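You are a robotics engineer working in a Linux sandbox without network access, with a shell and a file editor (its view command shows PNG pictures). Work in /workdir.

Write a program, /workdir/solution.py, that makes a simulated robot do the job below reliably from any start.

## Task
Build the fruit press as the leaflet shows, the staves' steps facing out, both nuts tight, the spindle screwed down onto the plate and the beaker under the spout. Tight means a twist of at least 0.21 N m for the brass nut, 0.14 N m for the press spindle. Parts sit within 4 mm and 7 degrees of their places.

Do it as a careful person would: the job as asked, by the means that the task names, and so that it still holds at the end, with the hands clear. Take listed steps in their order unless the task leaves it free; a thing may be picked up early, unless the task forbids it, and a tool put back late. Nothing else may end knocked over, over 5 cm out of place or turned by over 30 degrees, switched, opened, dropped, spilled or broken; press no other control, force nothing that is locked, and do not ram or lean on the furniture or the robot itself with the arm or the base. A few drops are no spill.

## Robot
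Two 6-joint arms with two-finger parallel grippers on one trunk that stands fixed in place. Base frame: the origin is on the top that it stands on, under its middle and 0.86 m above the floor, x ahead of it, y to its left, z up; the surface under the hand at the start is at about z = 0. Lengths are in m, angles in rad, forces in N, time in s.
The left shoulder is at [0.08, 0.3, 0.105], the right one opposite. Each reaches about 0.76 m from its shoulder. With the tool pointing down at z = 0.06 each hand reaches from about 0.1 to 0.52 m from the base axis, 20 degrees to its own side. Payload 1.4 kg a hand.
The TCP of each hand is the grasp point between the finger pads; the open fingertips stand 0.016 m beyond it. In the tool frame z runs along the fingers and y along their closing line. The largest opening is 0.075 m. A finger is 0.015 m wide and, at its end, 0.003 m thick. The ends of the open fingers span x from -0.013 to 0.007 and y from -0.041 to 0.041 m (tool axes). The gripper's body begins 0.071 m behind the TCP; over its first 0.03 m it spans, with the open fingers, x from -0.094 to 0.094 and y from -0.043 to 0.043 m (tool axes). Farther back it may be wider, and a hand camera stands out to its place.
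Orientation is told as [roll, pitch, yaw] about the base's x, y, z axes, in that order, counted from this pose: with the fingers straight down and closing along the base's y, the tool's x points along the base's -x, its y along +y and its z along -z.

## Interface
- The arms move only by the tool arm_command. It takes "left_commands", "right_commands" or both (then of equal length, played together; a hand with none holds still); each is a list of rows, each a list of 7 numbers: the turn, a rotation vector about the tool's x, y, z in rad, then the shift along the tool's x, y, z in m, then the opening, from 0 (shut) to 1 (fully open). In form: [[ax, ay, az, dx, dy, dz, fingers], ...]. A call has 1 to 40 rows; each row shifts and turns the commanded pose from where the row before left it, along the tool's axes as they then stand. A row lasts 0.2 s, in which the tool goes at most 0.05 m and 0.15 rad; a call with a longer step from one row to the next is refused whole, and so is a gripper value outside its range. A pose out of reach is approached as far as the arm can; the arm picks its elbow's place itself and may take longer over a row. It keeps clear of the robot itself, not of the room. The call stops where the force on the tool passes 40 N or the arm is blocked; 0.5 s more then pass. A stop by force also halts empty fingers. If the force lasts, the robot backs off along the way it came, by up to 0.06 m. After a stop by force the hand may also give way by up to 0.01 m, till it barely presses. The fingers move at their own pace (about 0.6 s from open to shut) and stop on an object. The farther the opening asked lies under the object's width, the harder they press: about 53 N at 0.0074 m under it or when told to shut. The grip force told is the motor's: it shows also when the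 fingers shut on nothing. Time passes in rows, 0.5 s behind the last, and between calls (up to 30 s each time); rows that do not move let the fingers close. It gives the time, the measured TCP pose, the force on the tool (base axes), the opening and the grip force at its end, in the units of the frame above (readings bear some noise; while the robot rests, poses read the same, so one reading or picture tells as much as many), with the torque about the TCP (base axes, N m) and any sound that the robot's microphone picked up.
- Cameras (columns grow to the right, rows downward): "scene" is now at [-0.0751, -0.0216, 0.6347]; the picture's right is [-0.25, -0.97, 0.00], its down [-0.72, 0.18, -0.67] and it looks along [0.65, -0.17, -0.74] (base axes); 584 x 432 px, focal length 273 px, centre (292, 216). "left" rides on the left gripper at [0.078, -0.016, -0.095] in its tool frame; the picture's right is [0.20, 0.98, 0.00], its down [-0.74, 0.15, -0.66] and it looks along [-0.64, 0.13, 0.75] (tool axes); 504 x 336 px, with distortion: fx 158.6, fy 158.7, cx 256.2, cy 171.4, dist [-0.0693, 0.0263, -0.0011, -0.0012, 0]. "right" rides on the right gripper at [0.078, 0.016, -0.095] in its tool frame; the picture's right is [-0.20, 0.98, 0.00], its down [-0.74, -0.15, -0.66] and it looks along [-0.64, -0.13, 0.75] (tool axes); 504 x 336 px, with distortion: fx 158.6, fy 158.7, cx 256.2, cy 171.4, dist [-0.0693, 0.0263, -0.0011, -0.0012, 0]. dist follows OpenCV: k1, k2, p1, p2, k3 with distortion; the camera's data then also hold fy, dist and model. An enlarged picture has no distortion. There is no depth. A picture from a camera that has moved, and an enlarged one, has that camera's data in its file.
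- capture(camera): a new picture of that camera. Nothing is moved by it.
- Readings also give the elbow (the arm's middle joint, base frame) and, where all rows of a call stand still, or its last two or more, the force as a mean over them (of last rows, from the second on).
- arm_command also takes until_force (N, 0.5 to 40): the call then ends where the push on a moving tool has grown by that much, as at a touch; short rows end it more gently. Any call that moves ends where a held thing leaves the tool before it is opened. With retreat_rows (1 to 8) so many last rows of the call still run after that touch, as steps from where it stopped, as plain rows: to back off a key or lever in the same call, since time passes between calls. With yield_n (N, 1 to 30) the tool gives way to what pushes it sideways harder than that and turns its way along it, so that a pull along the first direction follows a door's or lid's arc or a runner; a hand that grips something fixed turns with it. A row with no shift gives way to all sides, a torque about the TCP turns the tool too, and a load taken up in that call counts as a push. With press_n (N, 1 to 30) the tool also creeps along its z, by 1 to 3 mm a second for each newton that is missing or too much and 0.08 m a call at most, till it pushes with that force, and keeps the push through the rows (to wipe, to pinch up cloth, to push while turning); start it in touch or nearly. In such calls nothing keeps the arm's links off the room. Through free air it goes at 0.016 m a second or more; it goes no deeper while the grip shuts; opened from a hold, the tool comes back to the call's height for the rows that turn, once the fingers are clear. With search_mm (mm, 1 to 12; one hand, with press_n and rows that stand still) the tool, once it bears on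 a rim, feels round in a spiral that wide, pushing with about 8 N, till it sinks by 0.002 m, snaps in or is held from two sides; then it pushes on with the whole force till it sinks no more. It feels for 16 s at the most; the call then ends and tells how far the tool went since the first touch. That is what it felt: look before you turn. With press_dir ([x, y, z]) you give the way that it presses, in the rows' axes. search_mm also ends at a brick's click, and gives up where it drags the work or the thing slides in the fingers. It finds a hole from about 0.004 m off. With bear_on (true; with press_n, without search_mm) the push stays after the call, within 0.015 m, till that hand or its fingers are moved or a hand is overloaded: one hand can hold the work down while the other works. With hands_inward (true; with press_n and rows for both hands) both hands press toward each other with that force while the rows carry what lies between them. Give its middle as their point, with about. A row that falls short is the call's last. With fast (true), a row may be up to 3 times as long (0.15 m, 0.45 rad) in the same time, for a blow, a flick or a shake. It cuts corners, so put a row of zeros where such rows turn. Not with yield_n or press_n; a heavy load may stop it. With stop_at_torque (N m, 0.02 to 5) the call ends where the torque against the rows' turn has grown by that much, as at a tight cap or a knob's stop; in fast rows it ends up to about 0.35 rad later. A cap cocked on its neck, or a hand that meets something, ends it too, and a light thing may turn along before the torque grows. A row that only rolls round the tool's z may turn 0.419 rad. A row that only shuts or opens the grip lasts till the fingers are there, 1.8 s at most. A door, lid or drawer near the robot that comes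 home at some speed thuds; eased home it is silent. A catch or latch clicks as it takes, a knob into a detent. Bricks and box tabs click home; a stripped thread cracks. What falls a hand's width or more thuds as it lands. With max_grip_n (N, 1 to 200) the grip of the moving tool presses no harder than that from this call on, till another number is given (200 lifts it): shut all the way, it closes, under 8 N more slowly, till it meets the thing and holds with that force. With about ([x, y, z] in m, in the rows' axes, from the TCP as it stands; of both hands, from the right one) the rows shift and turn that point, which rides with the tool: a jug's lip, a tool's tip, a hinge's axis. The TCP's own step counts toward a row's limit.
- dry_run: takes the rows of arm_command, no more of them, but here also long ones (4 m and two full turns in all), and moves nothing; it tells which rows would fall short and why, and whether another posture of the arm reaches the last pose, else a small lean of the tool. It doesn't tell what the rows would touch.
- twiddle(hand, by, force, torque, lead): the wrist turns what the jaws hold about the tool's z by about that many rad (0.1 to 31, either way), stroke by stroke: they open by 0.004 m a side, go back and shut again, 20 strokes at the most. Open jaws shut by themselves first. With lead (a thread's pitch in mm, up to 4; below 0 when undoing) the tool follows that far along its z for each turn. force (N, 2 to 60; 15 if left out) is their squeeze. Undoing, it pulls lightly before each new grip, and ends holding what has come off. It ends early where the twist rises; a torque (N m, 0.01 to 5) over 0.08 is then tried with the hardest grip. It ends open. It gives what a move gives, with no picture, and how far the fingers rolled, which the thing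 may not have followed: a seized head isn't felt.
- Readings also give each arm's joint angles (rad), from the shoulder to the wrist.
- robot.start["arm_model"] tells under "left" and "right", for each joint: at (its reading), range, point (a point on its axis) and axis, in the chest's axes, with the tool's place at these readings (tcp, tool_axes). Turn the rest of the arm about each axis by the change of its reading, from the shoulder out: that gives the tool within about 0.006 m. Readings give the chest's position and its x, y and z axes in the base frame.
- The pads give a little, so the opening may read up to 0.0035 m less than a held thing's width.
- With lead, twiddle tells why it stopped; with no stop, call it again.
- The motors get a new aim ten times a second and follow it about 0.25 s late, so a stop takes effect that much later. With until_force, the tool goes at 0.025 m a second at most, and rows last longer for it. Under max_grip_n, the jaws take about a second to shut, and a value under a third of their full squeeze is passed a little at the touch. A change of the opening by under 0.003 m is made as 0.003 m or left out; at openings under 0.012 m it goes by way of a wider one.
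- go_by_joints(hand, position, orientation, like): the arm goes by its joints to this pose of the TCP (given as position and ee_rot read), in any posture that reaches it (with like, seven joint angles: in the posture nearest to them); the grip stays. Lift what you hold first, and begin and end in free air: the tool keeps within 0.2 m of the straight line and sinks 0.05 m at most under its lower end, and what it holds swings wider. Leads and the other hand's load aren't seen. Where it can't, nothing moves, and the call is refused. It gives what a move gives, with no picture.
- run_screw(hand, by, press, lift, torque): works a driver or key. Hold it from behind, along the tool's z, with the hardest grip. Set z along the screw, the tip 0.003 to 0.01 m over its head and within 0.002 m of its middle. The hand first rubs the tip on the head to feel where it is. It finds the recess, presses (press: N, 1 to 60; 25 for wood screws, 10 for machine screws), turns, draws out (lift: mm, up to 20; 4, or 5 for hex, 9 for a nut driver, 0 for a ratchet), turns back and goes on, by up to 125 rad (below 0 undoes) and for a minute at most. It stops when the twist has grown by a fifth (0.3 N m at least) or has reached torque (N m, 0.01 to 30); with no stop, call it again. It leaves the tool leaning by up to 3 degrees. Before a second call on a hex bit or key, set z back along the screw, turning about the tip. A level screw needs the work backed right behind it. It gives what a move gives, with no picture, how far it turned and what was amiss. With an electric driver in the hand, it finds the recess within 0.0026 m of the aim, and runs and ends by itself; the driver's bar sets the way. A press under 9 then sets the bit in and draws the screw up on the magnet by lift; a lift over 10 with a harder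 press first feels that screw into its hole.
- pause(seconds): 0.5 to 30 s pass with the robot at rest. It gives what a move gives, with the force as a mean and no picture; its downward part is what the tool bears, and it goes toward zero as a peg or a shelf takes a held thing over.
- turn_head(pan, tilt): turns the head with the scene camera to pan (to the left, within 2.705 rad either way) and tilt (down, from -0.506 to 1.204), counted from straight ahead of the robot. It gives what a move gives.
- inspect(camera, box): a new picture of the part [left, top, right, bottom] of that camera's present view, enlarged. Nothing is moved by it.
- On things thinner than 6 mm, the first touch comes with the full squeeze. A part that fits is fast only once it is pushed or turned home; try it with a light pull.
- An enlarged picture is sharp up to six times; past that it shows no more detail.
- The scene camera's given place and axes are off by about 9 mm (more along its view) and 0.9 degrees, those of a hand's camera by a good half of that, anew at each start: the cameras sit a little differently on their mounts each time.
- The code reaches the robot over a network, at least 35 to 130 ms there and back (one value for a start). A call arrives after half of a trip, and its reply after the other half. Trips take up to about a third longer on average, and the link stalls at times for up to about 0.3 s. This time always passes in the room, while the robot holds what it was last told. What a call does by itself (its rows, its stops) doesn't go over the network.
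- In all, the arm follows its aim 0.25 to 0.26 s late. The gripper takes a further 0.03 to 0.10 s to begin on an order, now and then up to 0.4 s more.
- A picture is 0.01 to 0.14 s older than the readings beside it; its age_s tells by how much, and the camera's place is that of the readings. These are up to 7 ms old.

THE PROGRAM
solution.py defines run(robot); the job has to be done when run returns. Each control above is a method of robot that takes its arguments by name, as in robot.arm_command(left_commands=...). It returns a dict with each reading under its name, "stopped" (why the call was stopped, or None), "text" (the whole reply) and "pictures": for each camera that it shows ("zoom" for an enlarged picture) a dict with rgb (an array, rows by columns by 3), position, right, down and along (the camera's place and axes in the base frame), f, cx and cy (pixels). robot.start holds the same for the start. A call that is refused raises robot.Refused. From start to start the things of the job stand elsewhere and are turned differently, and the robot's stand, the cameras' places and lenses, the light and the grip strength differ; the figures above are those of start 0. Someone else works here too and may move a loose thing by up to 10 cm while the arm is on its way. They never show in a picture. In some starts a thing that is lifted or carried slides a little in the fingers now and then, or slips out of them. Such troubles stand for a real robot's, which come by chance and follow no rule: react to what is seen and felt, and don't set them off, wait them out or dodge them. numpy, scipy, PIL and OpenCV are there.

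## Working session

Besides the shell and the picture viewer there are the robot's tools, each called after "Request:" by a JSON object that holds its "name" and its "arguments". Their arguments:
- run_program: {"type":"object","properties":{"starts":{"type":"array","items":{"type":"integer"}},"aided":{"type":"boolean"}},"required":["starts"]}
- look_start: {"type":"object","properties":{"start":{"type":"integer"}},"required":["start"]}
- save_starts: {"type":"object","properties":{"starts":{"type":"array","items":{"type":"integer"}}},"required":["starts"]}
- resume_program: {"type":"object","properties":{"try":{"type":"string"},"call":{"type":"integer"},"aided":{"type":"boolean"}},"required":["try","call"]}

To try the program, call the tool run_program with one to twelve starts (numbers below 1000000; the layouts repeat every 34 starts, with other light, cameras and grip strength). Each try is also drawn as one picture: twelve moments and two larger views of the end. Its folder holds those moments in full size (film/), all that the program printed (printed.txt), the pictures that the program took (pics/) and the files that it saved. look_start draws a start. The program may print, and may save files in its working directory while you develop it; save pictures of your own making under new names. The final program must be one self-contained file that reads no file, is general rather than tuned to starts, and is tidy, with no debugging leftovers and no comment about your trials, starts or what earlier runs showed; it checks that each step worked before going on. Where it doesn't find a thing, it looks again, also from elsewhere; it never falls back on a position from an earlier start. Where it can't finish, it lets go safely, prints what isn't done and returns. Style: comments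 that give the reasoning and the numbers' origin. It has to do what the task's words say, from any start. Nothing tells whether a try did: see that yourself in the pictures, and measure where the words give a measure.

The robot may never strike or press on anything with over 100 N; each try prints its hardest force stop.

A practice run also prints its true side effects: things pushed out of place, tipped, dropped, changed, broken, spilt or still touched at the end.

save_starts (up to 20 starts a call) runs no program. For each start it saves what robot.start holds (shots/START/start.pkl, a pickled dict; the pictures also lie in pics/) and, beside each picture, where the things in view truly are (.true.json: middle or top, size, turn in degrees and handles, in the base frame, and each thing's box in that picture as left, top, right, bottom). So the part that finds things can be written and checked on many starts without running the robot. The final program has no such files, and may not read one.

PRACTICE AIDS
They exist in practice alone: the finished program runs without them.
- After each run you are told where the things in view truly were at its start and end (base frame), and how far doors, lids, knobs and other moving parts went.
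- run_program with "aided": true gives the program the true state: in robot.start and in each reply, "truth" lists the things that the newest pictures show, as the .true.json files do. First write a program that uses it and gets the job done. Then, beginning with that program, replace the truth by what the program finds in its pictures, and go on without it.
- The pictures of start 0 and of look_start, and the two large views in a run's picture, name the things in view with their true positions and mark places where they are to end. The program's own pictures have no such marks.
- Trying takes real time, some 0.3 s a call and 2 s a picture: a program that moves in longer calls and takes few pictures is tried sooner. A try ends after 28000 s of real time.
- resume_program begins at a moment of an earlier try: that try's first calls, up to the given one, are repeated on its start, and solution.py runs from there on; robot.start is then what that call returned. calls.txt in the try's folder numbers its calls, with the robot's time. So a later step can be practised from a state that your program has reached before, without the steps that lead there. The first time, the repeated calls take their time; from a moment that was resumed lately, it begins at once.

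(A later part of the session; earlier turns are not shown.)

View /workdir/v/a.png

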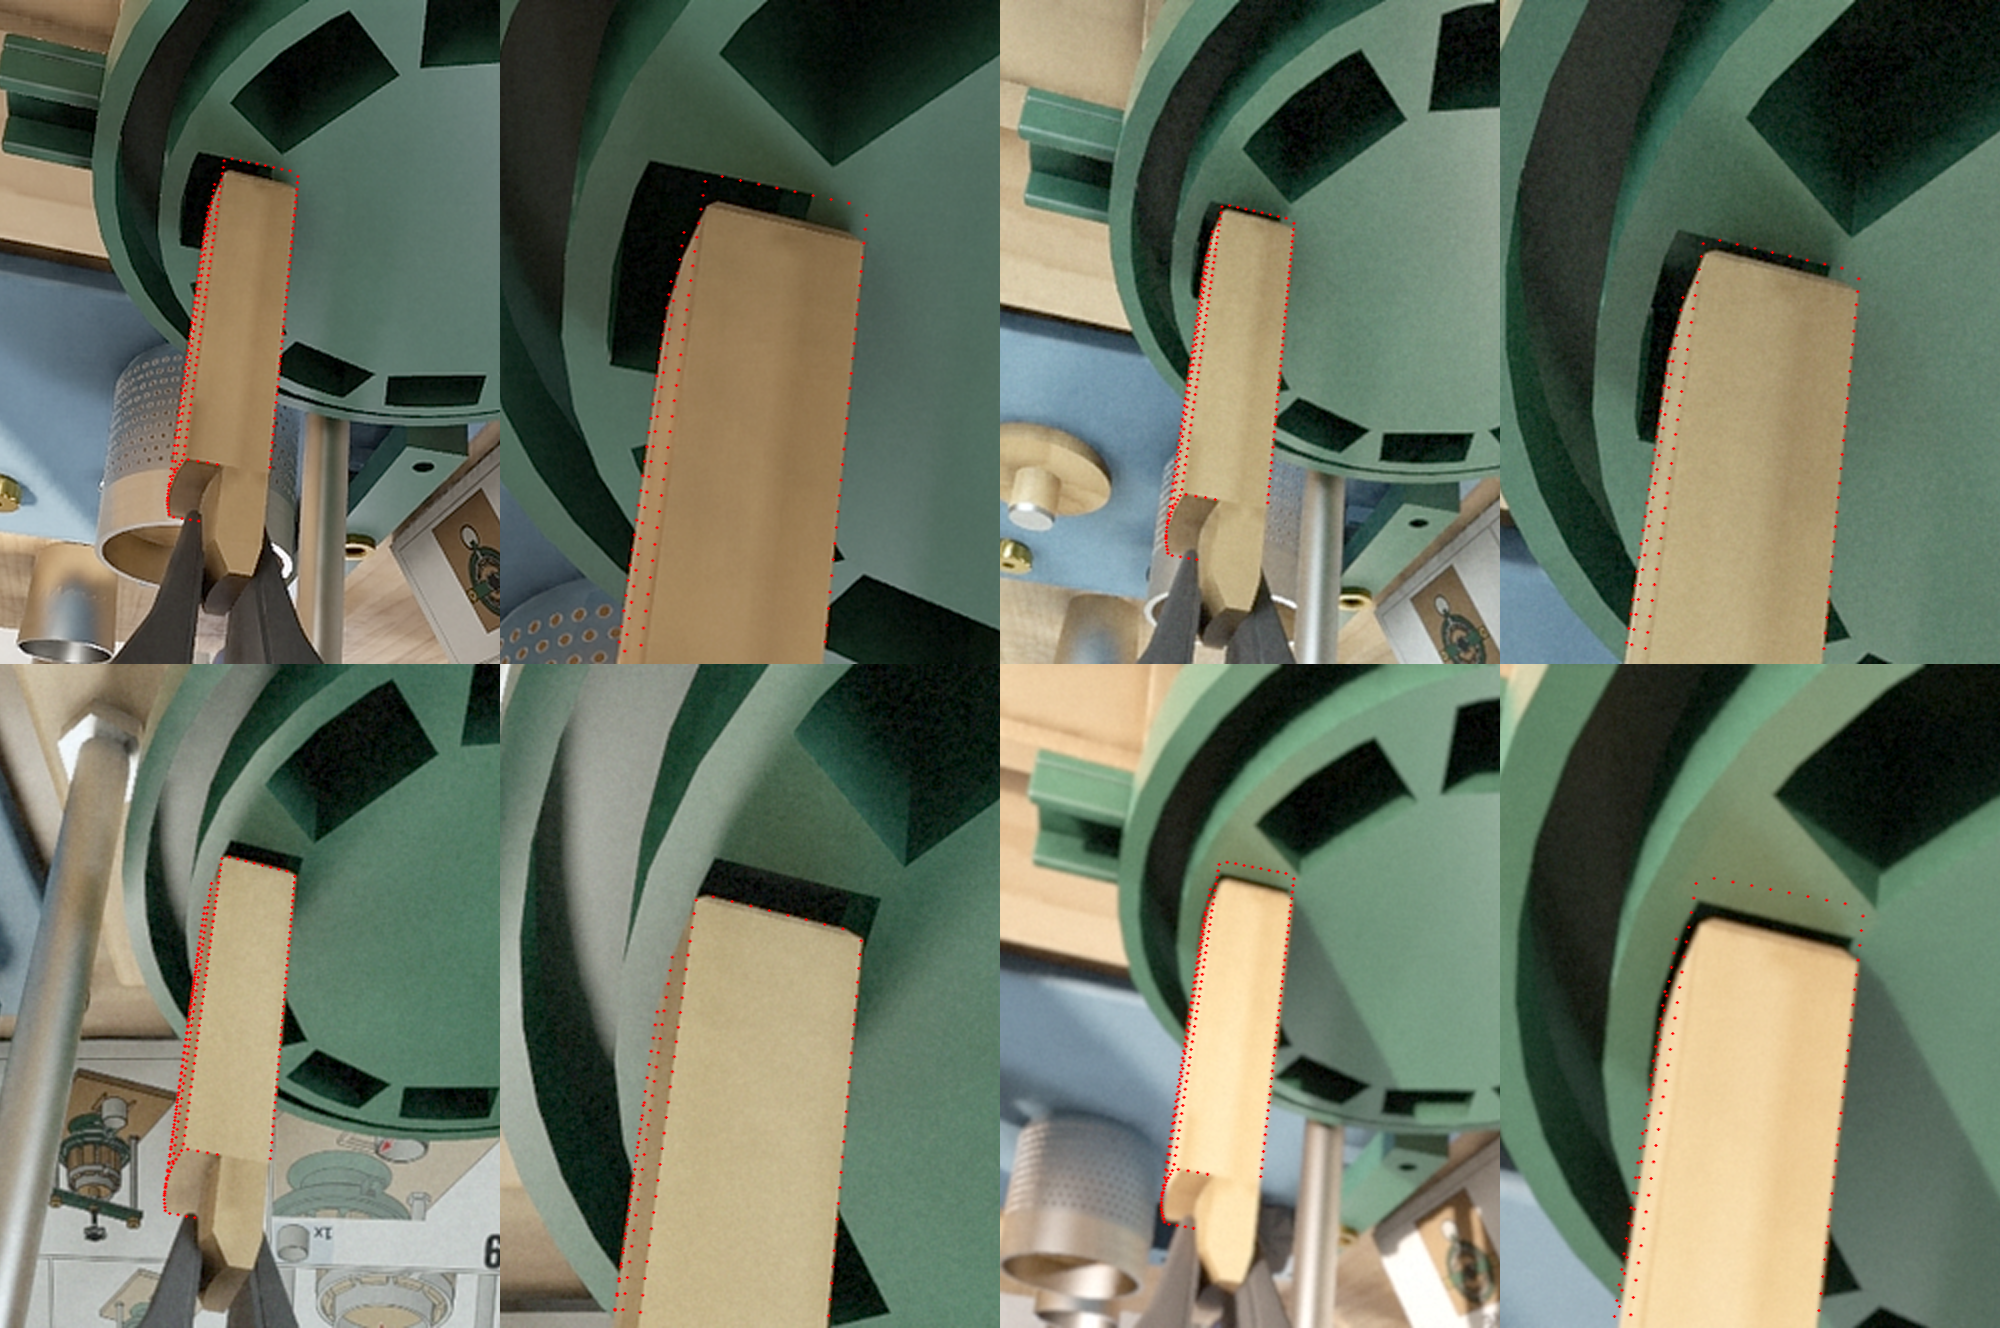

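```bash
cd /workdir && ls . src tools exp && wc -l src/*.py && cat src/a_kin.py src/b_shape.py
```

```text
.:
exp
pics
runs
shots
solution.py
src
start0
tools
v

exp:
e1.py
e2.py
e3.py
e4.py
e5.py
m1.py

src:
a_kin.py
b_shape.py
c_models.py
d_view.py
e_world.py
f_bench.py
g_motion.py
h_eyes.py
kin0.py

tools:
an1.py
an2.py
an3.py
an4.py
an5.py
an6.py
an7.py
build.py
c10.py
dev.py
dims.py
feas.py
feas2.py
fitdims.py
ld.py
mock.py
mont.py
off.py
pmodels.py
rect.py
sfm.py
t1.py
t10.py
t11.py
t12.py
t2.py
t3.py
t4.py
t5.py
t6.py
t7.py
t8.py
t9.py
watchdog.py
  183 src/a_kin.py
  178 src/b_shape.py
  247 src/c_models.py
  146 src/d_view.py
  306 src/e_world.py
  168 src/f_bench.py
  142 src/g_motion.py
  102 src/h_eyes.py
   50 src/kin0.py
 1522 total
import functools
import itertools

import cv2
import numpy as np
from scipy.spatial import ConvexHull, cKDTree
from scipy.spatial.distance import cdist
from scipy.spatial.transform import Rotation

MM = 0.001
DEG = np.pi / 180
UP = np.array([0.0, 0.0, 1.0])
norm = np.linalg.norm
inv = np.linalg.inv


class Trouble(Exception):
    """A step could not be done; the message says which and why."""


# ---------------------------------------------------------------- poses

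def turn(vector):
    return Rotation.from_rotvec(vector).as_matrix()


def turn_of(matrix):
    return Rotation.from_matrix(matrix).as_rotvec()


def pose(rotation=np.eye(3), place=(0, 0, 0)):
    """A pose as a 4 x 4 matrix; many of them for many rotations or places."""
    T = np.zeros(np.broadcast_shapes(np.shape(rotation)[:-2], np.shape(place)[:-1]) + (4, 4))
    T[..., :3, :3], T[..., :3, 3], T[..., 3, 3] = rotation, place, 1
    return T


def shift(x=0.0, y=0.0, z=0.0):
    return pose(place=(x, y, z))


def about(axis, angle):
    """Turn about the x, y or z axis (0, 1, 2) as a pose; one for each angle of an array."""
    T = np.zeros(np.shape(angle) + (4, 4))
    i, j = (axis + 1) % 3, (axis + 2) % 3
    T[..., axis, axis] = T[..., 3, 3] = 1
    T[..., i, i] = T[..., j, j] = np.cos(angle)
    T[..., j, i] = np.sin(angle)
    T[..., i, j] = -T[..., j, i]
    return T


def rot_x(angle):
    return about(0, angle)


def rot_y(angle):
    return about(1, angle)


def rot_z(angle):
    return about(2, angle)


def apply(T, points):
    return np.asarray(points) @ T[:3, :3].T + T[:3, 3]


def unit(v):
    return v / np.maximum(norm(v, axis=-1, keepdims=True), 1e-12)


def nudged(T, d):
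    """T turned about its own origin by d[:3] and shifted by d[3:], both in the outer axes."""
    return pose(turn(d[..., :3]) @ T[:3, :3], T[:3, 3] + d[..., 3:])


def gap(A, B):
    """The nudge that takes pose A to pose B."""
    return np.r_[turn_of(B[:3, :3] @ A[:3, :3].T), B[:3, 3] - A[:3, 3]]


def lean_of(T):
    return np.arccos(np.clip(T[2, 2], -1, 1))


def yaw_of(T):
    return np.arctan2(T[1, 0] - T[0, 1], T[0, 0] + T[1, 1])


def wrapped(angle):
    return (angle + np.pi) % (2 * np.pi) - np.pi


# ---------------------------------------------------------------- the arms' geometry

# Link lengths and joint ranges are those of robot.start["arm_model"], without its idle third joint.
SIDE = {"left": 1, "right": -1}
UPPER_ARM, FOREARM, WRIST = 0.264, (-0.06, 0.0, 0.245), 0.0742
TOOL = np.array([0.044, 0.0, 0.166])
JOINT_LOW = np.array([-2.583, -1.536, 0.035, -1.536, 0.035, -2.059])
JOINT_HIGH = np.array([3.019, 2.059, 3.054, 1.536, 3.107, 2.059])
FINGERS_DOWN = np.diag([-1.0, 1.0, -1.0, 1.0])
# Link, rough mass in kg and its place. Only the shape of the sag matters: its size is measured.
LINK_MASSES = [(1, 1.47, (0, 0, 0.13)), (2, 0.98, (-0.054, 0, 0.12)), (3, 0.47, (0, 0, 0.055)),
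               (4, 0.4, (0, 0, 0.03)), (5, 0.6, (0, 0, 0.085))]


def shoulder(hand):
    return np.array([0.06, 0.3 * SIDE[hand], 0.105])


def links(hand, q, foot=None):
    """Poses of the six links and the tool; q may hold many postures."""
    s, q = SIDE[hand], np.moveaxis(np.asarray(q), -1, 0)
    steps = [(shift(*shoulder(hand)) if foot is None else foot) @ rot_z(-s * q[0]), shift(0.02) @ rot_y(q[1]),
             shift(z=UPPER_ARM) @ rot_y(q[2]), shift(*FOREARM) @ rot_y(q[3]),
             shift(z=WRIST) @ rot_x(s * (np.pi / 2 - q[4])), rot_z(-s * q[5]), shift(*TOOL)]
    return list(itertools.accumulate(steps, np.matmul))


def forward(hand, q):
    return links(hand, q)[-1]


def inverse(hand, T):
    """The elbow-up posture for each tool pose, NaN where the arm is too short."""
    s, R = SIDE[hand], T[..., :3, :3]
    x, y, z = np.moveaxis(T[..., :3, 3] - R @ TOOL - shoulder(hand), -1, 0)
    heading = np.arctan2(y, x)
    M = rot_z(-heading)[..., :3, :3] @ R
    pitch = (np.arctan2(M[..., 0, 2], M[..., 2, 2]) + 1) % (2 * np.pi) - 1
    r, z = np.hypot(x, y) - 0.02 - WRIST * np.sin(pitch), z - WRIST * np.cos(pitch)
    a, b = UPPER_ARM, norm(FOREARM)
    cosine = (r * r + z * z - a * a - b * b) / (2 * a * b)
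    bend = np.arccos(np.where(abs(cosine) < 1, cosine, np.nan))
    lift = np.arctan2(r, z) - np.arctan2(b * np.sin(bend), a + b * np.cos(bend))
    elbow = bend + np.arctan2(-FOREARM[0], FOREARM[2])
    return np.stack([-s * heading, lift, elbow, pitch - lift - elbow,
                     np.pi / 2 + s * np.arcsin(np.clip(M[..., 1, 2], -1, 1)),
                     -s * np.arctan2(M[..., 1, 0], M[..., 1, 1])], -1)


def joint_room(q):
    """How far the tightest joint is from its end; negative where out of reach."""
    return np.nan_to_num(np.minimum(q - JOINT_LOW, JOINT_HIGH - q).min(-1), nan=-1.0)


def joint_axes(hand, frames):
    s = SIDE[hand]
    return np.array([k * F[..., :3, i] for F, i, k in zip(frames, (2, 1, 1, 1, 0, 2), (-s, 1, 1, 1, -s, -s))])


def arm_jacobian(hand, frames):
    """The tool's nudge for a turn of each joint."""
    axes = joint_axes(hand, frames)
    return np.c_[axes, np.cross(axes, frames[6][:3, 3] - np.array([F[:3, 3] for F in frames[:6]]))].T


def gravity_torques(hand, q, load=0.0):
    frames = links(hand, q)
    axes, origins = joint_axes(hand, frames), np.array([F[..., :3, 3] for F in frames[:6]])
    torques = np.zeros(axes.shape[:-1])
    for link, mass, place in LINK_MASSES + [(5, load, TOOL)]:
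        arm = frames[link][..., :3, :] @ (*place, 1) - origins
        torques[:link + 1] += 9.81 * mass * (axes[..., 1] * arm[..., 0] - axes[..., 0] * arm[..., 1])[:link + 1]
    return np.moveaxis(torques, 0, -1)


def read_pose(reply, hand):
    rotation = Rotation.from_euler("xyz", reply[hand + "_ee_rot"]).as_matrix()
    return pose(rotation, reply[hand + "_position"]) @ FINGERS_DOWN


def read_joints(reply, hand):
    """The joint readings, refined by the tool's position, which is told with finer steps."""
    q = np.delete(np.array(reply[hand + "_joint angles"], float), 2)
    frames = links(hand, q)
    J = arm_jacobian(hand, frames)[3:]
    miss = np.array(reply[hand + "_position"]) - frames[6][:3, 3]
    return q + J.T @ np.linalg.solve(J @ J.T + 0.01 * np.eye(3), miss)


# ---------------------------------------------------------------- shapes

class Hull:
    """A convex solid."""

    bore = 0.0

    def __init__(self, corners):
        self.corners = np.asarray(corners, float)
        self.planes = np.unique(ConvexHull(self.corners).equations.round(7), axis=0)
        self.low, self.high = self.corners.min(0), self.corners.max(0)

    def distance(self, points):
        return (points @ self.planes[:, :3].T + self.planes[:, 3]).max(-1)

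    def hides(self, points, eye):
        """Whether the solid, less a thin skin, lies between each point and the eye."""
        a = points @ self.planes[:, :3].T + self.planes[:, 3] + 0.05 * MM
        b = self.planes[:, :3] @ eye + self.planes[:, 3] + 0.05 * MM
        t = a / np.where(a == b, 1e-12, a - b)
        return np.where(a >= b, t, 0).max(1).clip(0) < np.where(a < b, t, 1).min(1).clip(None, 1)


class Tube:
    """An upright cylinder, hollow where it has a bore."""

    def __init__(self, radius, bore, bottom, top, at):
        self.radius, self.bore, self.at = radius, bore, np.asarray(at)
        self.low, self.high = np.r_[self.at - radius, bottom], np.r_[self.at + radius, top]
        self.corners = np.array([(*(self.at + polar(radius, a)), z) for a in range(0, 360, 15) for z in (bottom, top)])

    def distance(self, points):
        r = norm(points[:, :2] - self.at, axis=1)
        side = np.maximum(r - self.radius, self.bore - r) if self.bore else r - self.radius
        end = np.maximum(self.low[2] - points[:, 2], points[:, 2] - self.high[2])
        return np.where((side > 0) & (end > 0), np.hypot(side, end), np.maximum(side, end))

    def hides(self, points, eye):
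        skin = 0.05 * MM
        ray, p = eye - points + 1e-12, points[:, :2] - self.at
        ends = np.array([self.low[2] + skin - points[:, 2], self.high[2] - skin - points[:, 2]]) / ray[:, 2]
        t0, t1 = ends.min(0).clip(0), ends.max(0).clip(None, 1)
        nearest = np.clip(-(p * ray[:, :2]).sum(1) / (ray[:, :2] ** 2).sum(1), t0, t1)
        r0, r1, least = (norm(p + t[:, None] * ray[:, :2], axis=1) for t in (t0, t1, nearest))
        return (t0 < t1) & (least < self.radius - skin) & (np.maximum(r0, r1) > self.bore + skin)


class Balls:
    """A solid made of balls, each given by x, y, z and radius."""

    def __init__(self, balls):
        self.centres, self.radii = balls[:, :3], balls[:, 3]
        self.low, self.high = (self.centres - balls[:, 3:]).min(0), (self.centres + balls[:, 3:]).max(0)

    def distance(self, points):
        return (cdist(points, self.centres) - self.radii).min(1)

    def hides(self, points, eye):
        return self.crossed(points, eye).any(1)

    def crossed(self, points, eye):
        rays, centres = points - eye, self.centres - eye
        ahead = unit(rays) @ centres.T
        nearest = np.clip(ahead, 0, norm(rays, axis=1, keepdims=True))
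        return (centres ** 2).sum(1) - 2 * ahead * nearest + nearest ** 2 < self.radii ** 2


class Shape:
    """Solids, for hiding and for clearance, and points along the edges that a camera sees.

    It is built in mm and kept in m. An edge point has a place, the piece of edge that it stands
    for, and a radius: that of a round side, whose outline depends on where it is seen from.
    """

    def __init__(self, spacing=2.5):
        self.spacing = spacing
        self.solids = []
        self.edges = np.zeros((0, 7))
        self.around = self.balls = None

    def line(self, a, b, radius=0.0):
        a, b = np.array(a, float), np.array(b, float)
        n = int(norm(b - a) / self.spacing + 0.637) or 1
        points = a + (np.arange(n)[:, None] + 0.5) / n * (b - a)
        for r in (radius, -radius) if radius else (0.0,):
            self.edges = np.r_[self.edges, np.c_[points, np.tile(np.r_[(b - a) / n, r], (n, 1))] * MM]

    def path(self, corners, z):
        for a, b in zip(corners, corners[1:]):
            self.line((*a, z), (*b, z))

    def loop(self, corners, z):
        self.path([*corners, corners[0]], z)

    def circle(self, radius, z, at=(0, 0)):
        n = max(16, int(2 * np.pi * radius / self.spacing))
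        a = np.arange(n) * 2 * np.pi / n
        x, y, step = radius * np.cos(a), radius * np.sin(a), 2 * np.pi / n
        ring = np.c_[x + at[0], y + at[1], np.full(n, z), -y * step, x * step, np.zeros((n, 2))]
        self.edges = np.r_[self.edges, ring * MM]

    def hull(self, corners):
        self.solids.append(Hull(np.array(corners) * MM))

    def prism(self, corners, bottom, top, seen=True):
        self.hull([(*c, z) for c in corners for z in (bottom, top)])
        if seen:
            self.loop(corners, top)
            self.loop(corners, bottom)
            for c in corners:
                self.line((*c, bottom), (*c, top))

    def box(self, x0, x1, y0, y1, bottom, top, seen=True):
        self.prism([(x0, y0), (x1, y0), (x1, y1), (x0, y1)], bottom, top, seen)

    def slab(self, x0, x1, y0, y1, bottom, top, r, seen=True):
        """A box whose edges are rounded by r."""
        corners = [(x0 + r, y0 + r), (x1 - r, y0 + r), (x1 - r, y1 - r), (x0 + r, y1 - r)]
        core = np.array([(*c, z) for c in corners for z in (bottom + r, top - r)])
        self.hull(np.concatenate([core + d for d in np.r_[np.eye(3), -np.eye(3)] * r]))
        for a, b in zip(corners, corners[1:] + corners[:1]) if seen else ():
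            for z in (bottom + r, top - r):
                self.line((*a, z), (*b, z), r)

    def tube(self, radius, bottom, top, bore=0.0, at=(0, 0), seen=True):
        self.solids.append(Tube(radius * MM, bore * MM, bottom * MM, top * MM, np.array(at) * MM))
        if seen:
            self.line((*at, bottom), (*at, top), radius)
            for z in (bottom, top):
                self.circle(radius, z, at)
                if bore:
                    self.circle(bore, z, at)

    def corners(self):
        """Corners of the box around it."""
        if self.around is None:
            low, high = np.min([s.low for s in self.solids], 0), np.max([s.high for s in self.solids], 0)
            self.around = np.array(list(itertools.product(*zip(low, high))))
        return self.around

    def middle(self):
        return self.corners().mean(0)

    def radius(self):
        return norm(self.corners()[0] - self.middle())

    def outline(self, eye):
        """The edge points as they lie for an eye at that place."""
        points, along, radius = self.edges[:, :3], unit(self.edges[:, 3:6]), self.edges[:, 6:]
        ray = eye - points
        ray -= along * (ray * along).sum(1, keepdims=True)
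        sine = np.clip(abs(radius) / norm(ray, axis=1, keepdims=True), 0, 1)
        return points + abs(radius) * sine * unit(ray) + radius * np.sqrt(1 - sine ** 2) * np.cross(along, unit(ray))

    def hides(self, points, eye):
        hidden = np.zeros(len(points), bool)
        if self.balls is None:
            self.balls = Balls(np.array([(*(s.low + s.high) / 2, norm(s.high - s.low) / 2) for s in self.solids]))
        for i in np.flatnonzero(self.balls.crossed(points, eye).any(0)):
            hidden |= self.solids[i].hides(points, eye)
        return hidden

    def distance(self, points, radii, reach):
        """Gap between each ball and the solids, as far as it is under reach."""
        out = np.full(len(points), reach)
        low, high = points - radii[:, None] - reach, points + radii[:, None] + reach
        for s in self.solids:
            near = np.flatnonzero(low[:, 2] < s.high[2])
            near = near[((high[near] > s.low) & (low[near] < s.high)).all(1)]
            if len(near):
                out[near] = np.minimum(out[near], s.distance(points[near]) - radii[near])
        return out


def polar(radius, degrees):
    return radius * np.cos(degrees * DEG), radius * np.sin(degrees * DEG)
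```

```bash
cd /workdir && cat src/c_models.py src/d_view.py
```

```text
# ---------------------------------------------------------------- what the things look like

# All sizes are in mm and were measured by fitting these outlines to close pictures of the parts.
# A part's origin is the middle of its foot; the stand's is under the middle of its ring.
MAT_TOP, BOARD_TOP, RING_TOP, SLOT_FLOOR = 12.0, 16.0, 91.3, 75.2
SLOT_RADIUS, POST_Y, POST_TOP, STUD_TOP, BEAKER_X = 51.0, 93.1, 191.4, 219.0, -105.0
STAVE_HEIGHT, STEP_HEIGHT, MASH_HEIGHT, PLATE_HEIGHT = 80.0, 62.3, 62.7, 34.0
BEAM_HEIGHT, BUSH_HEIGHT, NUT_HEIGHT, HOLDER = 17.8, 24.0, 14.0, (-58.5, -85.0, 47.0)


def bowed(x, half_width=12.0, bow=1.2):
    """The four facets of a stave's outer face."""
    return [(x + bow * t * t, half_width * t) for t in (-1, -0.5, 0, 0.5, 1)]


def slot_pose(k):
    """Slot 0 is the one over the spout."""
    return rot_z(k * 36 * DEG) @ shift(-SLOT_RADIUS * MM, 0, SLOT_FLOOR * MM)


def stand_shape():
    s = Shape()
    s.tube(63.1, 71.2, RING_TOP, seen=False)
    s.tube(76.9, 71.2, 86.2, bore=72.1, seen=False)
    for radius, z in ((63.1, RING_TOP), (76.9, 86.2), (72.1, 86.2), (76.9, 71.2)):
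        s.circle(radius, z)
    for k in range(10):
        mouth = [(x - SLOT_RADIUS, y, 0) for x, y in [(7.4, 12.1), (7.4, -12.1)] + bowed(-7.4, 12.1)]
        s.loop(list(apply(rot_z(k * 36 * DEG), mouth)[:, :2]), RING_TOP)
    s.tube(39, BOARD_TOP, 71.2, seen=False)
    s.tube(53, BOARD_TOP, BOARD_TOP + 5, seen=False)
    s.box(-95.3, -74, -8.9, 8.9, 68, 70, seen=False)
    s.box(-77.6, -70.3, -36.1, 36.1, BOARD_TOP, 24.1, seen=False)
    for k in (1, -1):
        at = (0, k * POST_Y)
        s.tube(6.9, 24, POST_TOP, at=at, seen=False)
        s.line((*at, 26), (*at, POST_TOP), 6.9)
        s.circle(6.9, POST_TOP, at)
        s.tube(3.8, POST_TOP, STUD_TOP, at=at, seen=False)
        s.line((*at, POST_TOP), (*at, STUD_TOP - 2), 3.85)
        s.tube(11, BOARD_TOP, 24, at=at, seen=False)
        s.box(-95.3, -76, k * 6.0, k * 8.9, 68, 79.7, seen=False)
        s.path([(-77, k * 6.0), (-95.3, k * 6.0), (-95.3, k * 8.9), (-77, k * 8.9)], 79.7)
        guide = [(-77.6, k * 27.8), (-115, k * 27.8), (-135, k * 31.9), (-135, k * 36.1), (-70.3, k * 36.1)]
        s.prism(guide, BOARD_TOP, 24.1, seen=False)
        s.path([(-77.6, 0)] + guide + [(-70.3, 0)], 24.1)
    s.spacing = 8
    s.slab(-170, 85, -112, 112, 0, BOARD_TOP, 3)
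    return s


def mat_shape(side):
    s = Shape(5)
    s.slab(-223.3, 66.4, -134.5, 134.5, 0, MAT_TOP, 2)
    if side == "left":
        for x in (-47.6, -24.5, 19.4, 42.5):
            s.box(x, x + 5.4, -118, 118, MAT_TOP, 24, seen=False)
            s.loop([(x, -118), (x + 5.4, -118), (x + 5.4, 118), (x, 118)], 24)
        for y in (7, 66):
            s.box(-202, -91, y, y + 7, MAT_TOP, 20, seen=False)
    else:
        x, y, top = HOLDER
        s.spacing = 2.5
        s.box(x - 16.8, x + 16.8, y - 16.8, y + 16.8, MAT_TOP, top)
        s.circle(6.9, top, (x, y))
        for y in (-54, 46):
            s.box(12, 54, y, y + 8, MAT_TOP, 22, seen=False)
    return s


def stave_shape():
    """Its flat inner face looks along +x, its step along -x."""
    s = Shape()
    inner, outer, step, top = [(7.4, 11.9), (7.4, -11.9)], bowed(-7.4, 11.9), bowed(-1.3, 11.9), bowed(1.8, 11.9)
    s.prism(inner + outer, 0, STEP_HEIGHT, seen=False)
    s.hull([(*c, z) for c in inner + step for z in (10, 75.4)] + [(*c, STAVE_HEIGHT) for c in inner + top])
    s.loop(inner + top, STAVE_HEIGHT)
    s.path([step[0]] + outer + [step[-1]], STEP_HEIGHT)
    for k in (0, -1):
        s.line((*inner[k], 8), (*inner[k], STAVE_HEIGHT))
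        s.line((*outer[k], 8), (*outer[k], STEP_HEIGHT))
        s.line((*step[k], STEP_HEIGHT), (*step[k], 75.4))
        s.line((*step[k], 75.4), (*top[k], STAVE_HEIGHT))
    return s


def hoop_shape():
    s = Shape()
    s.tube(57.6, 0, 14, bore=53.2)
    for k in (1, -1):
        s.box(-3.8, 3.8, k * 57, k * 74.8, 0, 14)
    return s


def sieve_shape():
    s = Shape()
    s.tube(41.6, 0, 82, bore=38.2)
    s.tube(38.7, 0, MASH_HEIGHT, seen=False)
    s.circle(38.2, MASH_HEIGHT)
    return s


def plate_shape():
    s = Shape()
    s.tube(34.6, 0, 3, seen=False)
    s.tube(37.6, 3, 10)
    s.tube(11, 10, PLATE_HEIGHT)
    return s


def beam_shape():
    s = Shape()
    s.box(-14.2, 14.2, -108, 108, 0, BEAM_HEIGHT)
    s.tube(12.1, BEAM_HEIGHT, BUSH_HEIGHT, bore=7.4)
    for k in (1, -1):
        for z in (0, BEAM_HEIGHT):
            s.circle(4.3, z, (0, k * POST_Y))
    return s


def nut_shape():
    s = Shape(1.5)
    s.tube(14.1, 0, NUT_HEIGHT, bore=4)
    return s


def spindle_shape():
    """Its origin is its tip."""
    s = Shape()
    s.tube(5.7, 0, 69, seen=False)
    s.line((0, 0, 4), (0, 0, 69), 5.8)
    s.circle(4, 0)
    s.tube(10, 69, 74)
    lobes = [polar(20.5 if k % 3 == 2 else 25, 60 * (k // 3) + (-8, 8, 30)[k % 3]) for k in range(18)]
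    s.tube(20.4, 74, 89, seen=False)
    s.prism([c for k, c in enumerate(lobes) if k % 3 < 2], 75, 85)
    return s


def beaker_shape():
    s = Shape()
    s.tube(27, 0, 44, bore=23.8)
    s.tube(26, 0, 3, seen=False)
    return s


def surroundings_shape():
    """Room that is left to the leaflet and the other things on the bench, in the left mat's axes."""
    s = Shape()
    s.hull([(x, y, z) for x, z in ((76, 0), (232, 262), (250, 0)) for y in (-630, -192)])
    s.box(95, 700, -1200, 700, 0, 40, seen=False)
    s.box(170, 700, -200, 700, 0, 700, seen=False)
    s.box(240, 700, -1200, -200, 0, 700, seen=False)
    s.box(-230, 700, 155, 700, 0, 125, seen=False)
    s.box(-600, 700, 270, 700, 0, 60, seen=False)
    s.box(-230, 700, -1200, -712, 0, 110, seen=False)
    return s


def trunk_shape():
    """The head's pole and the arms' feet, in the base frame."""
    s = Shape()
    s.tube(45, 0, 130, seen=False)
    s.hull([(x + dx, y, z) for x, z in ((0, 0), (-80, 640)) for dx in (-25, 25) for y in (-25, 25)])
    s.box(-130, -30, -90, 90, 580, 690, seen=False)
    for k in (1, -1):
        s.box(22, 98, k * 198, k * 402, 0, 32, seen=False)
        s.tube(50, 0, 130, at=(60, k * 300), seen=False)
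    return s


# A finger's sections in the tool's axes: z, x of its flared and of its straight edge,
# and y of its inner and outer face beyond half the opening.
FINGER = np.array([(16, -6.5, 5.5, 0, 2.8), (0, -19.5, 5.5, 0, 5.5), (-10, -28, 5.5, 0.3, 7.3), (-35, -55, 6, 1.5, 17.6),
                   (-45, -75, 6.5, 2, 21.5), (-52, -95, 7, 2.5, 24), (-71, -95, 8, 3, 24)])


def finger_shape(side):
    s = Shape(1.0)
    for a, b in zip(FINGER, FINGER[1:]):
        s.hull([(x, side * y, z) for z, x0, x1, y0, y1 in (a, b) for x in (x0, x1) for y in (y0, y1)])
    for a, b in (((5.6, 3.1, 15), (5.5, 6.95, -8)), ((5.5, 8.85, -13), (5.5, 15.65, -30)),
                 ((5.6, 0.5, 16.35), (5.6, 1.8, 16.35)), ((-8.2, 0, 14), (-23.3, 0, -5))):
        s.line(np.multiply(a, (1, side, 1)), np.multiply(b, (1, side, 1)))
    return s


def palm_shape():
    s = Shape()
    s.box(-95, 9, -58, 58, -88, -62, seen=False)
    return s


def finger_balls():
    """Balls (x, y, z, radius) that cover the finger on the +y side; roomier away from its tip."""
    balls = []
    for z in (16, 13, 10, 7, 4, 0, -4, -8, -13, -18, -24, -30, -37, -45, -53, -62, -70):
        x0, x1, y0, y1 = (np.interp(-z, -FINGER[:, 0], column) for column in FINGER.T[1:])
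        xs = np.linspace(x0, x1, int((x1 - x0) / np.interp(-z, (-16, 70), (3, 12))) + 2)
        room = np.interp(-z, (-10, 60), (0, 4))
        balls += [(x, y1, z, room) for x in xs] + [(x, y0, z, room) for x in (*xs[:-1:2], x1)]
    return np.array(balls) * MM


FINGER_BALLS = finger_balls()
BODY_BALLS = MM * np.array([(x, y, -79, 13) for x in range(-87, 4, 15) for y in (-33, -16, 0, 16, 33)]
                           + [(-81, 0, -100, 20)] + [(-44, 0, z, 36) for z in (-110, -135, -160, -185)]
                           + [(x, 0, -120, 12) for x in range(0, 70, 14)])
# Link, place and radius of the balls that cover the rest of the arm.
ARM_BALLS = ([(1, (0, 0, z), 0.06) for z in (0.13, 0.2, 0.264)]
             + [(2, (-0.06, 0, z), 0.045) for z in (0.03, 0.08, 0.13, 0.18)]
             + [(3, (0, 0, 0), 0.055), (3, (-0.04, 0, 0.035), 0.045), (3, (-0.035, 0, WRIST), 0.042),
                (3, (-0.075, 0, WRIST), 0.043)])


def hand_balls(hand, width):
    finger = FINGER_BALLS + [0, width / 2, 0, 0]
    camera = MM * np.array([[86, -17 * SIDE[hand], -104, 23], [70, -10 * SIDE[hand], -117, 16]])
    return np.r_[finger, finger * [1, -1, 1, 1], BODY_BALLS, camera]


def arm_balls(frames):
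    return np.stack([np.concatenate([frames[link][..., :3, :] @ (*place, 1),
                                     np.full(frames[0].shape[:-2] + (1,), radius)], -1)
                     for link, place, radius in ARM_BALLS], -2)


def moved_balls(T, balls):
    """The balls for each of the poses T."""
    centres = balls[:, :3] @ np.swapaxes(T[..., :3, :3], -1, -2) + T[..., None, :3, 3]
    return np.concatenate([centres, np.broadcast_to(balls[:, 3:], centres.shape[:-1] + (1,))], -1)


def clearance(balls, obstacles, reach=0.02):
    """For each set of balls, the least gap to the bench and to obstacles, a list of (shape, pose)."""
    flat = balls.reshape(-1, 4)
    gaps = np.minimum(flat[:, 2] - flat[:, 3], reach)
    low, high = (flat[:, :3] - flat[:, 3:] - reach).T.copy(), (flat[:, :3] + flat[:, 3:] + reach).T.copy()
    for shape, T in obstacles:
        corners = apply(T, shape.corners())
        a, b = corners.min(0), corners.max(0)
        near = np.flatnonzero((low[2] < b[2]) & (low[0] < b[0]) & (high[0] > a[0]) & (low[1] < b[1]) & (high[1] > a[1]))
        if len(near):
            gaps[near] = np.minimum(gaps[near], shape.distance(apply(inv(T), flat[near, :3]), flat[near, 3], reach))
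    return gaps.reshape(balls.shape[:-1]).min(-1)


# ---------------------------------------------------------------- pictures

def camera_pose(picture):
    u, _, v = np.linalg.svd(np.array([picture["right"], picture["down"], picture["along"]]).T)
    return pose(u @ v, picture["position"])


class View:
    """A picture without distortion, and the edges in it."""

    def __init__(self, picture, camera):
        self.camera = camera
        self.rgb = np.asarray(picture["rgb"], np.float32)
        self.smooth = cv2.GaussianBlur(self.rgb, (0, 0), 0.6)
        self.f = float(picture["f"])
        self.centre = np.array([picture["cx"], picture["cy"]]) - 0.5
        self.size = np.array(self.rgb.shape[1::-1])
        self.maps = {}

    def pixels(self, points):
        """Pixels of points given in the camera's axes."""
        return points[..., :2] / np.maximum(points[..., 2:], 0.01) * self.f + self.centre

    def holds(self, points, border=4):
        uv = self.pixels(points)
        return (points[..., 2] > 0.02) & ((uv > border) & (uv < self.size - 1 - border)).all(-1)

    def colours(self, uv):
        uv = uv.astype(np.float32)
        return cv2.remap(self.smooth, uv[..., 0], uv[..., 1], cv2.INTER_LINEAR, borderMode=cv2.BORDER_REPLICATE)

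    def crossings(self, uv, normal, reach):
        """Offsets and strengths (0 to 1) of the edges that cross each point's normal."""
        steps = np.arange(-reach - 1, reach + 1.01, 0.5)
        line = uv[:, None] + steps[:, None] * normal[:, None]
        along = normal[:, None, ::-1] * [1, -1]
        left, middle, right = (self.colours(line + k * along) for k in (-1.5, 0, 1.5))
        profile = (left + middle + right) / 3
        slope = norm(profile[:, 2:] - profile[:, :-2], axis=2)
        a, b, c = slope[:, :-2], slope[:, 1:-1], slope[:, 2:]
        # An edge counts only where it runs roughly the model's way.
        peak = (b > a) & (b >= c) & (norm(right - left, axis=2)[:, 2:-2] / 3 < 0.5 * b + 1.5)
        offset = steps[2:-2] + 0.25 * (a - c) / np.minimum(a - 2 * b + c, -1e-6) * peak
        contrast = b / (profile[:, 2:-2].mean(2) + 40)
        strength = np.clip((contrast - 0.02) / 0.08, 0, 1) * peak
        # The cameras' sharpening leaves a faint echo beside each strong edge.
        return offset, strength * (b > 0.45 * cv2.dilate(b, np.ones((1, 13), np.uint8)))

    def agreement(self, level):
        """For twelve directions: how clearly such an edge lies near, in the picture halved level times."""
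        if level not in self.maps:
            small = self.rgb
            for _ in range(level):
                small = cv2.pyrDown(small)
            soft = cv2.GaussianBlur(small, (0, 0), 0.5 if level else 0.8)
            gx, gy = (cv2.Scharr(soft, cv2.CV_32F, *d) / 32 for d in ((1, 0), (0, 1)))
            xx, xy, yy = (gx * gx).sum(2), (gx * gy).sum(2), (gy * gy).sum(2)
            slope, block = np.sqrt(xx + yy), np.ones((3, 3), np.uint8)
            ridge = (slope / (cv2.dilate(slope, block) + 1e-6)) ** 2
            strength = np.clip((slope / (soft.mean(2) + 40) - 0.015) / 0.08, 0, 1) * ridge
            angle = np.arctan2(2 * xy, xx - yy)
            maps = [strength * np.exp(5 * (np.cos(angle - np.float32(k * np.pi / 6)) - 1)) for k in range(12)]
            maps = np.array([cv2.GaussianBlur(cv2.dilate(m, block), (0, 0), 0.9) for m in maps])
            # Clutter has edges of all directions, and should not count for any.
            self.maps[level] = maps - maps.mean(0)
        return self.maps[level]

    def match(self, uv, along, slack):
        """Agreement with edge points at these pixels, which may be off by slack pixels; 0 outside."""
        level = int(np.clip(np.rint(np.log2(slack / 2)), 0, 4))
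        maps = self.agreement(level)
        k = np.rint(np.arctan2(along[..., 1], along[..., 0]) * (12 / np.pi) + 6).astype(int) % 12
        u, v = np.moveaxis(np.rint(uv / 2 ** level).astype(int), -1, 0)
        cu, cv = u.clip(0, maps.shape[2] - 1), v.clip(0, maps.shape[1] - 1)
        return maps[k, cv, cu] * ((u == cu) & (v == cv))


class Outline:
    """The edge points of one shape that a view should show, in the camera's axes."""

    def __init__(self, view, shape, T, blockers, apart=2.2, whole=False):
        """T and the poses of blockers, a list of (shape, pose), are in the camera's axes too."""
        local = shape.outline(inv(T)[:3, 3])
        points = apply(T, local)
        keep = np.flatnonzero(view.holds(points) | whole)
        for other, place in blockers:
            if len(keep):
                back = inv(place)
                keep = keep[~other.hides(apply(back, points[keep]), back[:3, 3])]
        uv = view.pixels(points[keep])
        piece = (view.pixels(points[keep] + 0.01 * shape.edges[keep, 3:6] @ T[:3, :3].T) - uv) * 100
        length, normal = norm(piece, axis=1), unit(piece)[:, ::-1] * [1, -1]
        clear = length > 0.2
        if apart and len(keep) > 1:
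            # Two edges that run side by side within a few pixels blur into one: leave them out.
            i, j = cKDTree(uv).query_pairs(apart + 0.5 * np.percentile(length, 90), output_type="ndarray").T
            across = abs(((uv[i] - uv[j]) * unit(normal[i] + normal[j] * np.sign(
                (normal[i] * normal[j]).sum(1))[:, None])).sum(1))
            beside = np.sqrt(np.maximum(((uv[i] - uv[j]) ** 2).sum(1) - across ** 2, 0)) < 0.3 * (length[i] + length[j])
            crowded = beside & (across > 0.3) & (across < apart) & (abs((normal[i] * normal[j]).sum(1)) > 0.9)
            clear[i[crowded]] = clear[j[crowded]] = False
        self.index = keep[clear]
        self.local, self.points = local[self.index], points[self.index]
        self.uv, self.normal = uv[clear], normal[clear]
        self.weight = np.minimum(length[clear] / 4, 1)
        self.along = unit(shape.edges[self.index, 3:6])
        self.view, self.pose = view, T
        self.zoom = view.f / np.median(self.points[:, 2]) if len(self.index) else 0.0

    def scores(self, poses, slack, most=100):
        """Mean agreement with the picture for each of many poses, allowing for slack in m."""
        share = np.cumsum(self.weight)
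        some = np.searchsorted(share, (np.arange(most) + 0.5) / most * share[-1])
        turns = np.swapaxes(poses[:, :3, :3], 1, 2).astype(np.float32)
        points = self.local[some].astype(np.float32) @ turns + poses[:, None, :3, 3].astype(np.float32)
        along = self.along[some].astype(np.float32) @ turns
        along = along[..., :2] * points[..., 2:] - points[..., :2] * along[..., 2:]
        return self.view.match(self.view.pixels(points), along, slack * self.zoom).mean(1)

    def gradient(self, points):
        """Pixels along the normals for each metre that the points move."""
        z = points[:, 2:]
        return np.c_[self.normal, -(self.normal * points[:, :2] / z).sum(1)] * self.view.f / z

    def jacobian(self, T):
        """The same for a nudge of the shape's pose T."""
        points = apply(T, self.local)
        g = self.gradient(points)
        return np.c_[np.cross(points - T[:3, 3], g), g]

    def blur(self):
        """Pixels by which a well placed outline may miss an edge: from the picture or from the model."""
        return np.hypot(0.7, 0.4 * MM * self.zoom)

    def measure(self, reach):
        self.offset, self.strength = self.view.crossings(self.uv, self.normal, reach)

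    def misses(self, T, scale):
        """Pixels from each point to the likeliest edge, and how far to trust that (0 to 1)."""
        moved = ((self.view.pixels(apply(T, self.local)) - self.uv) * self.normal).sum(1)
        miss = self.offset - moved[:, None]
        trust = self.strength / (1 + (miss / scale) ** 2) ** 2
        rows, best = np.arange(len(miss)), trust.argmax(1)
        return miss[rows, best], trust[rows, best]
```

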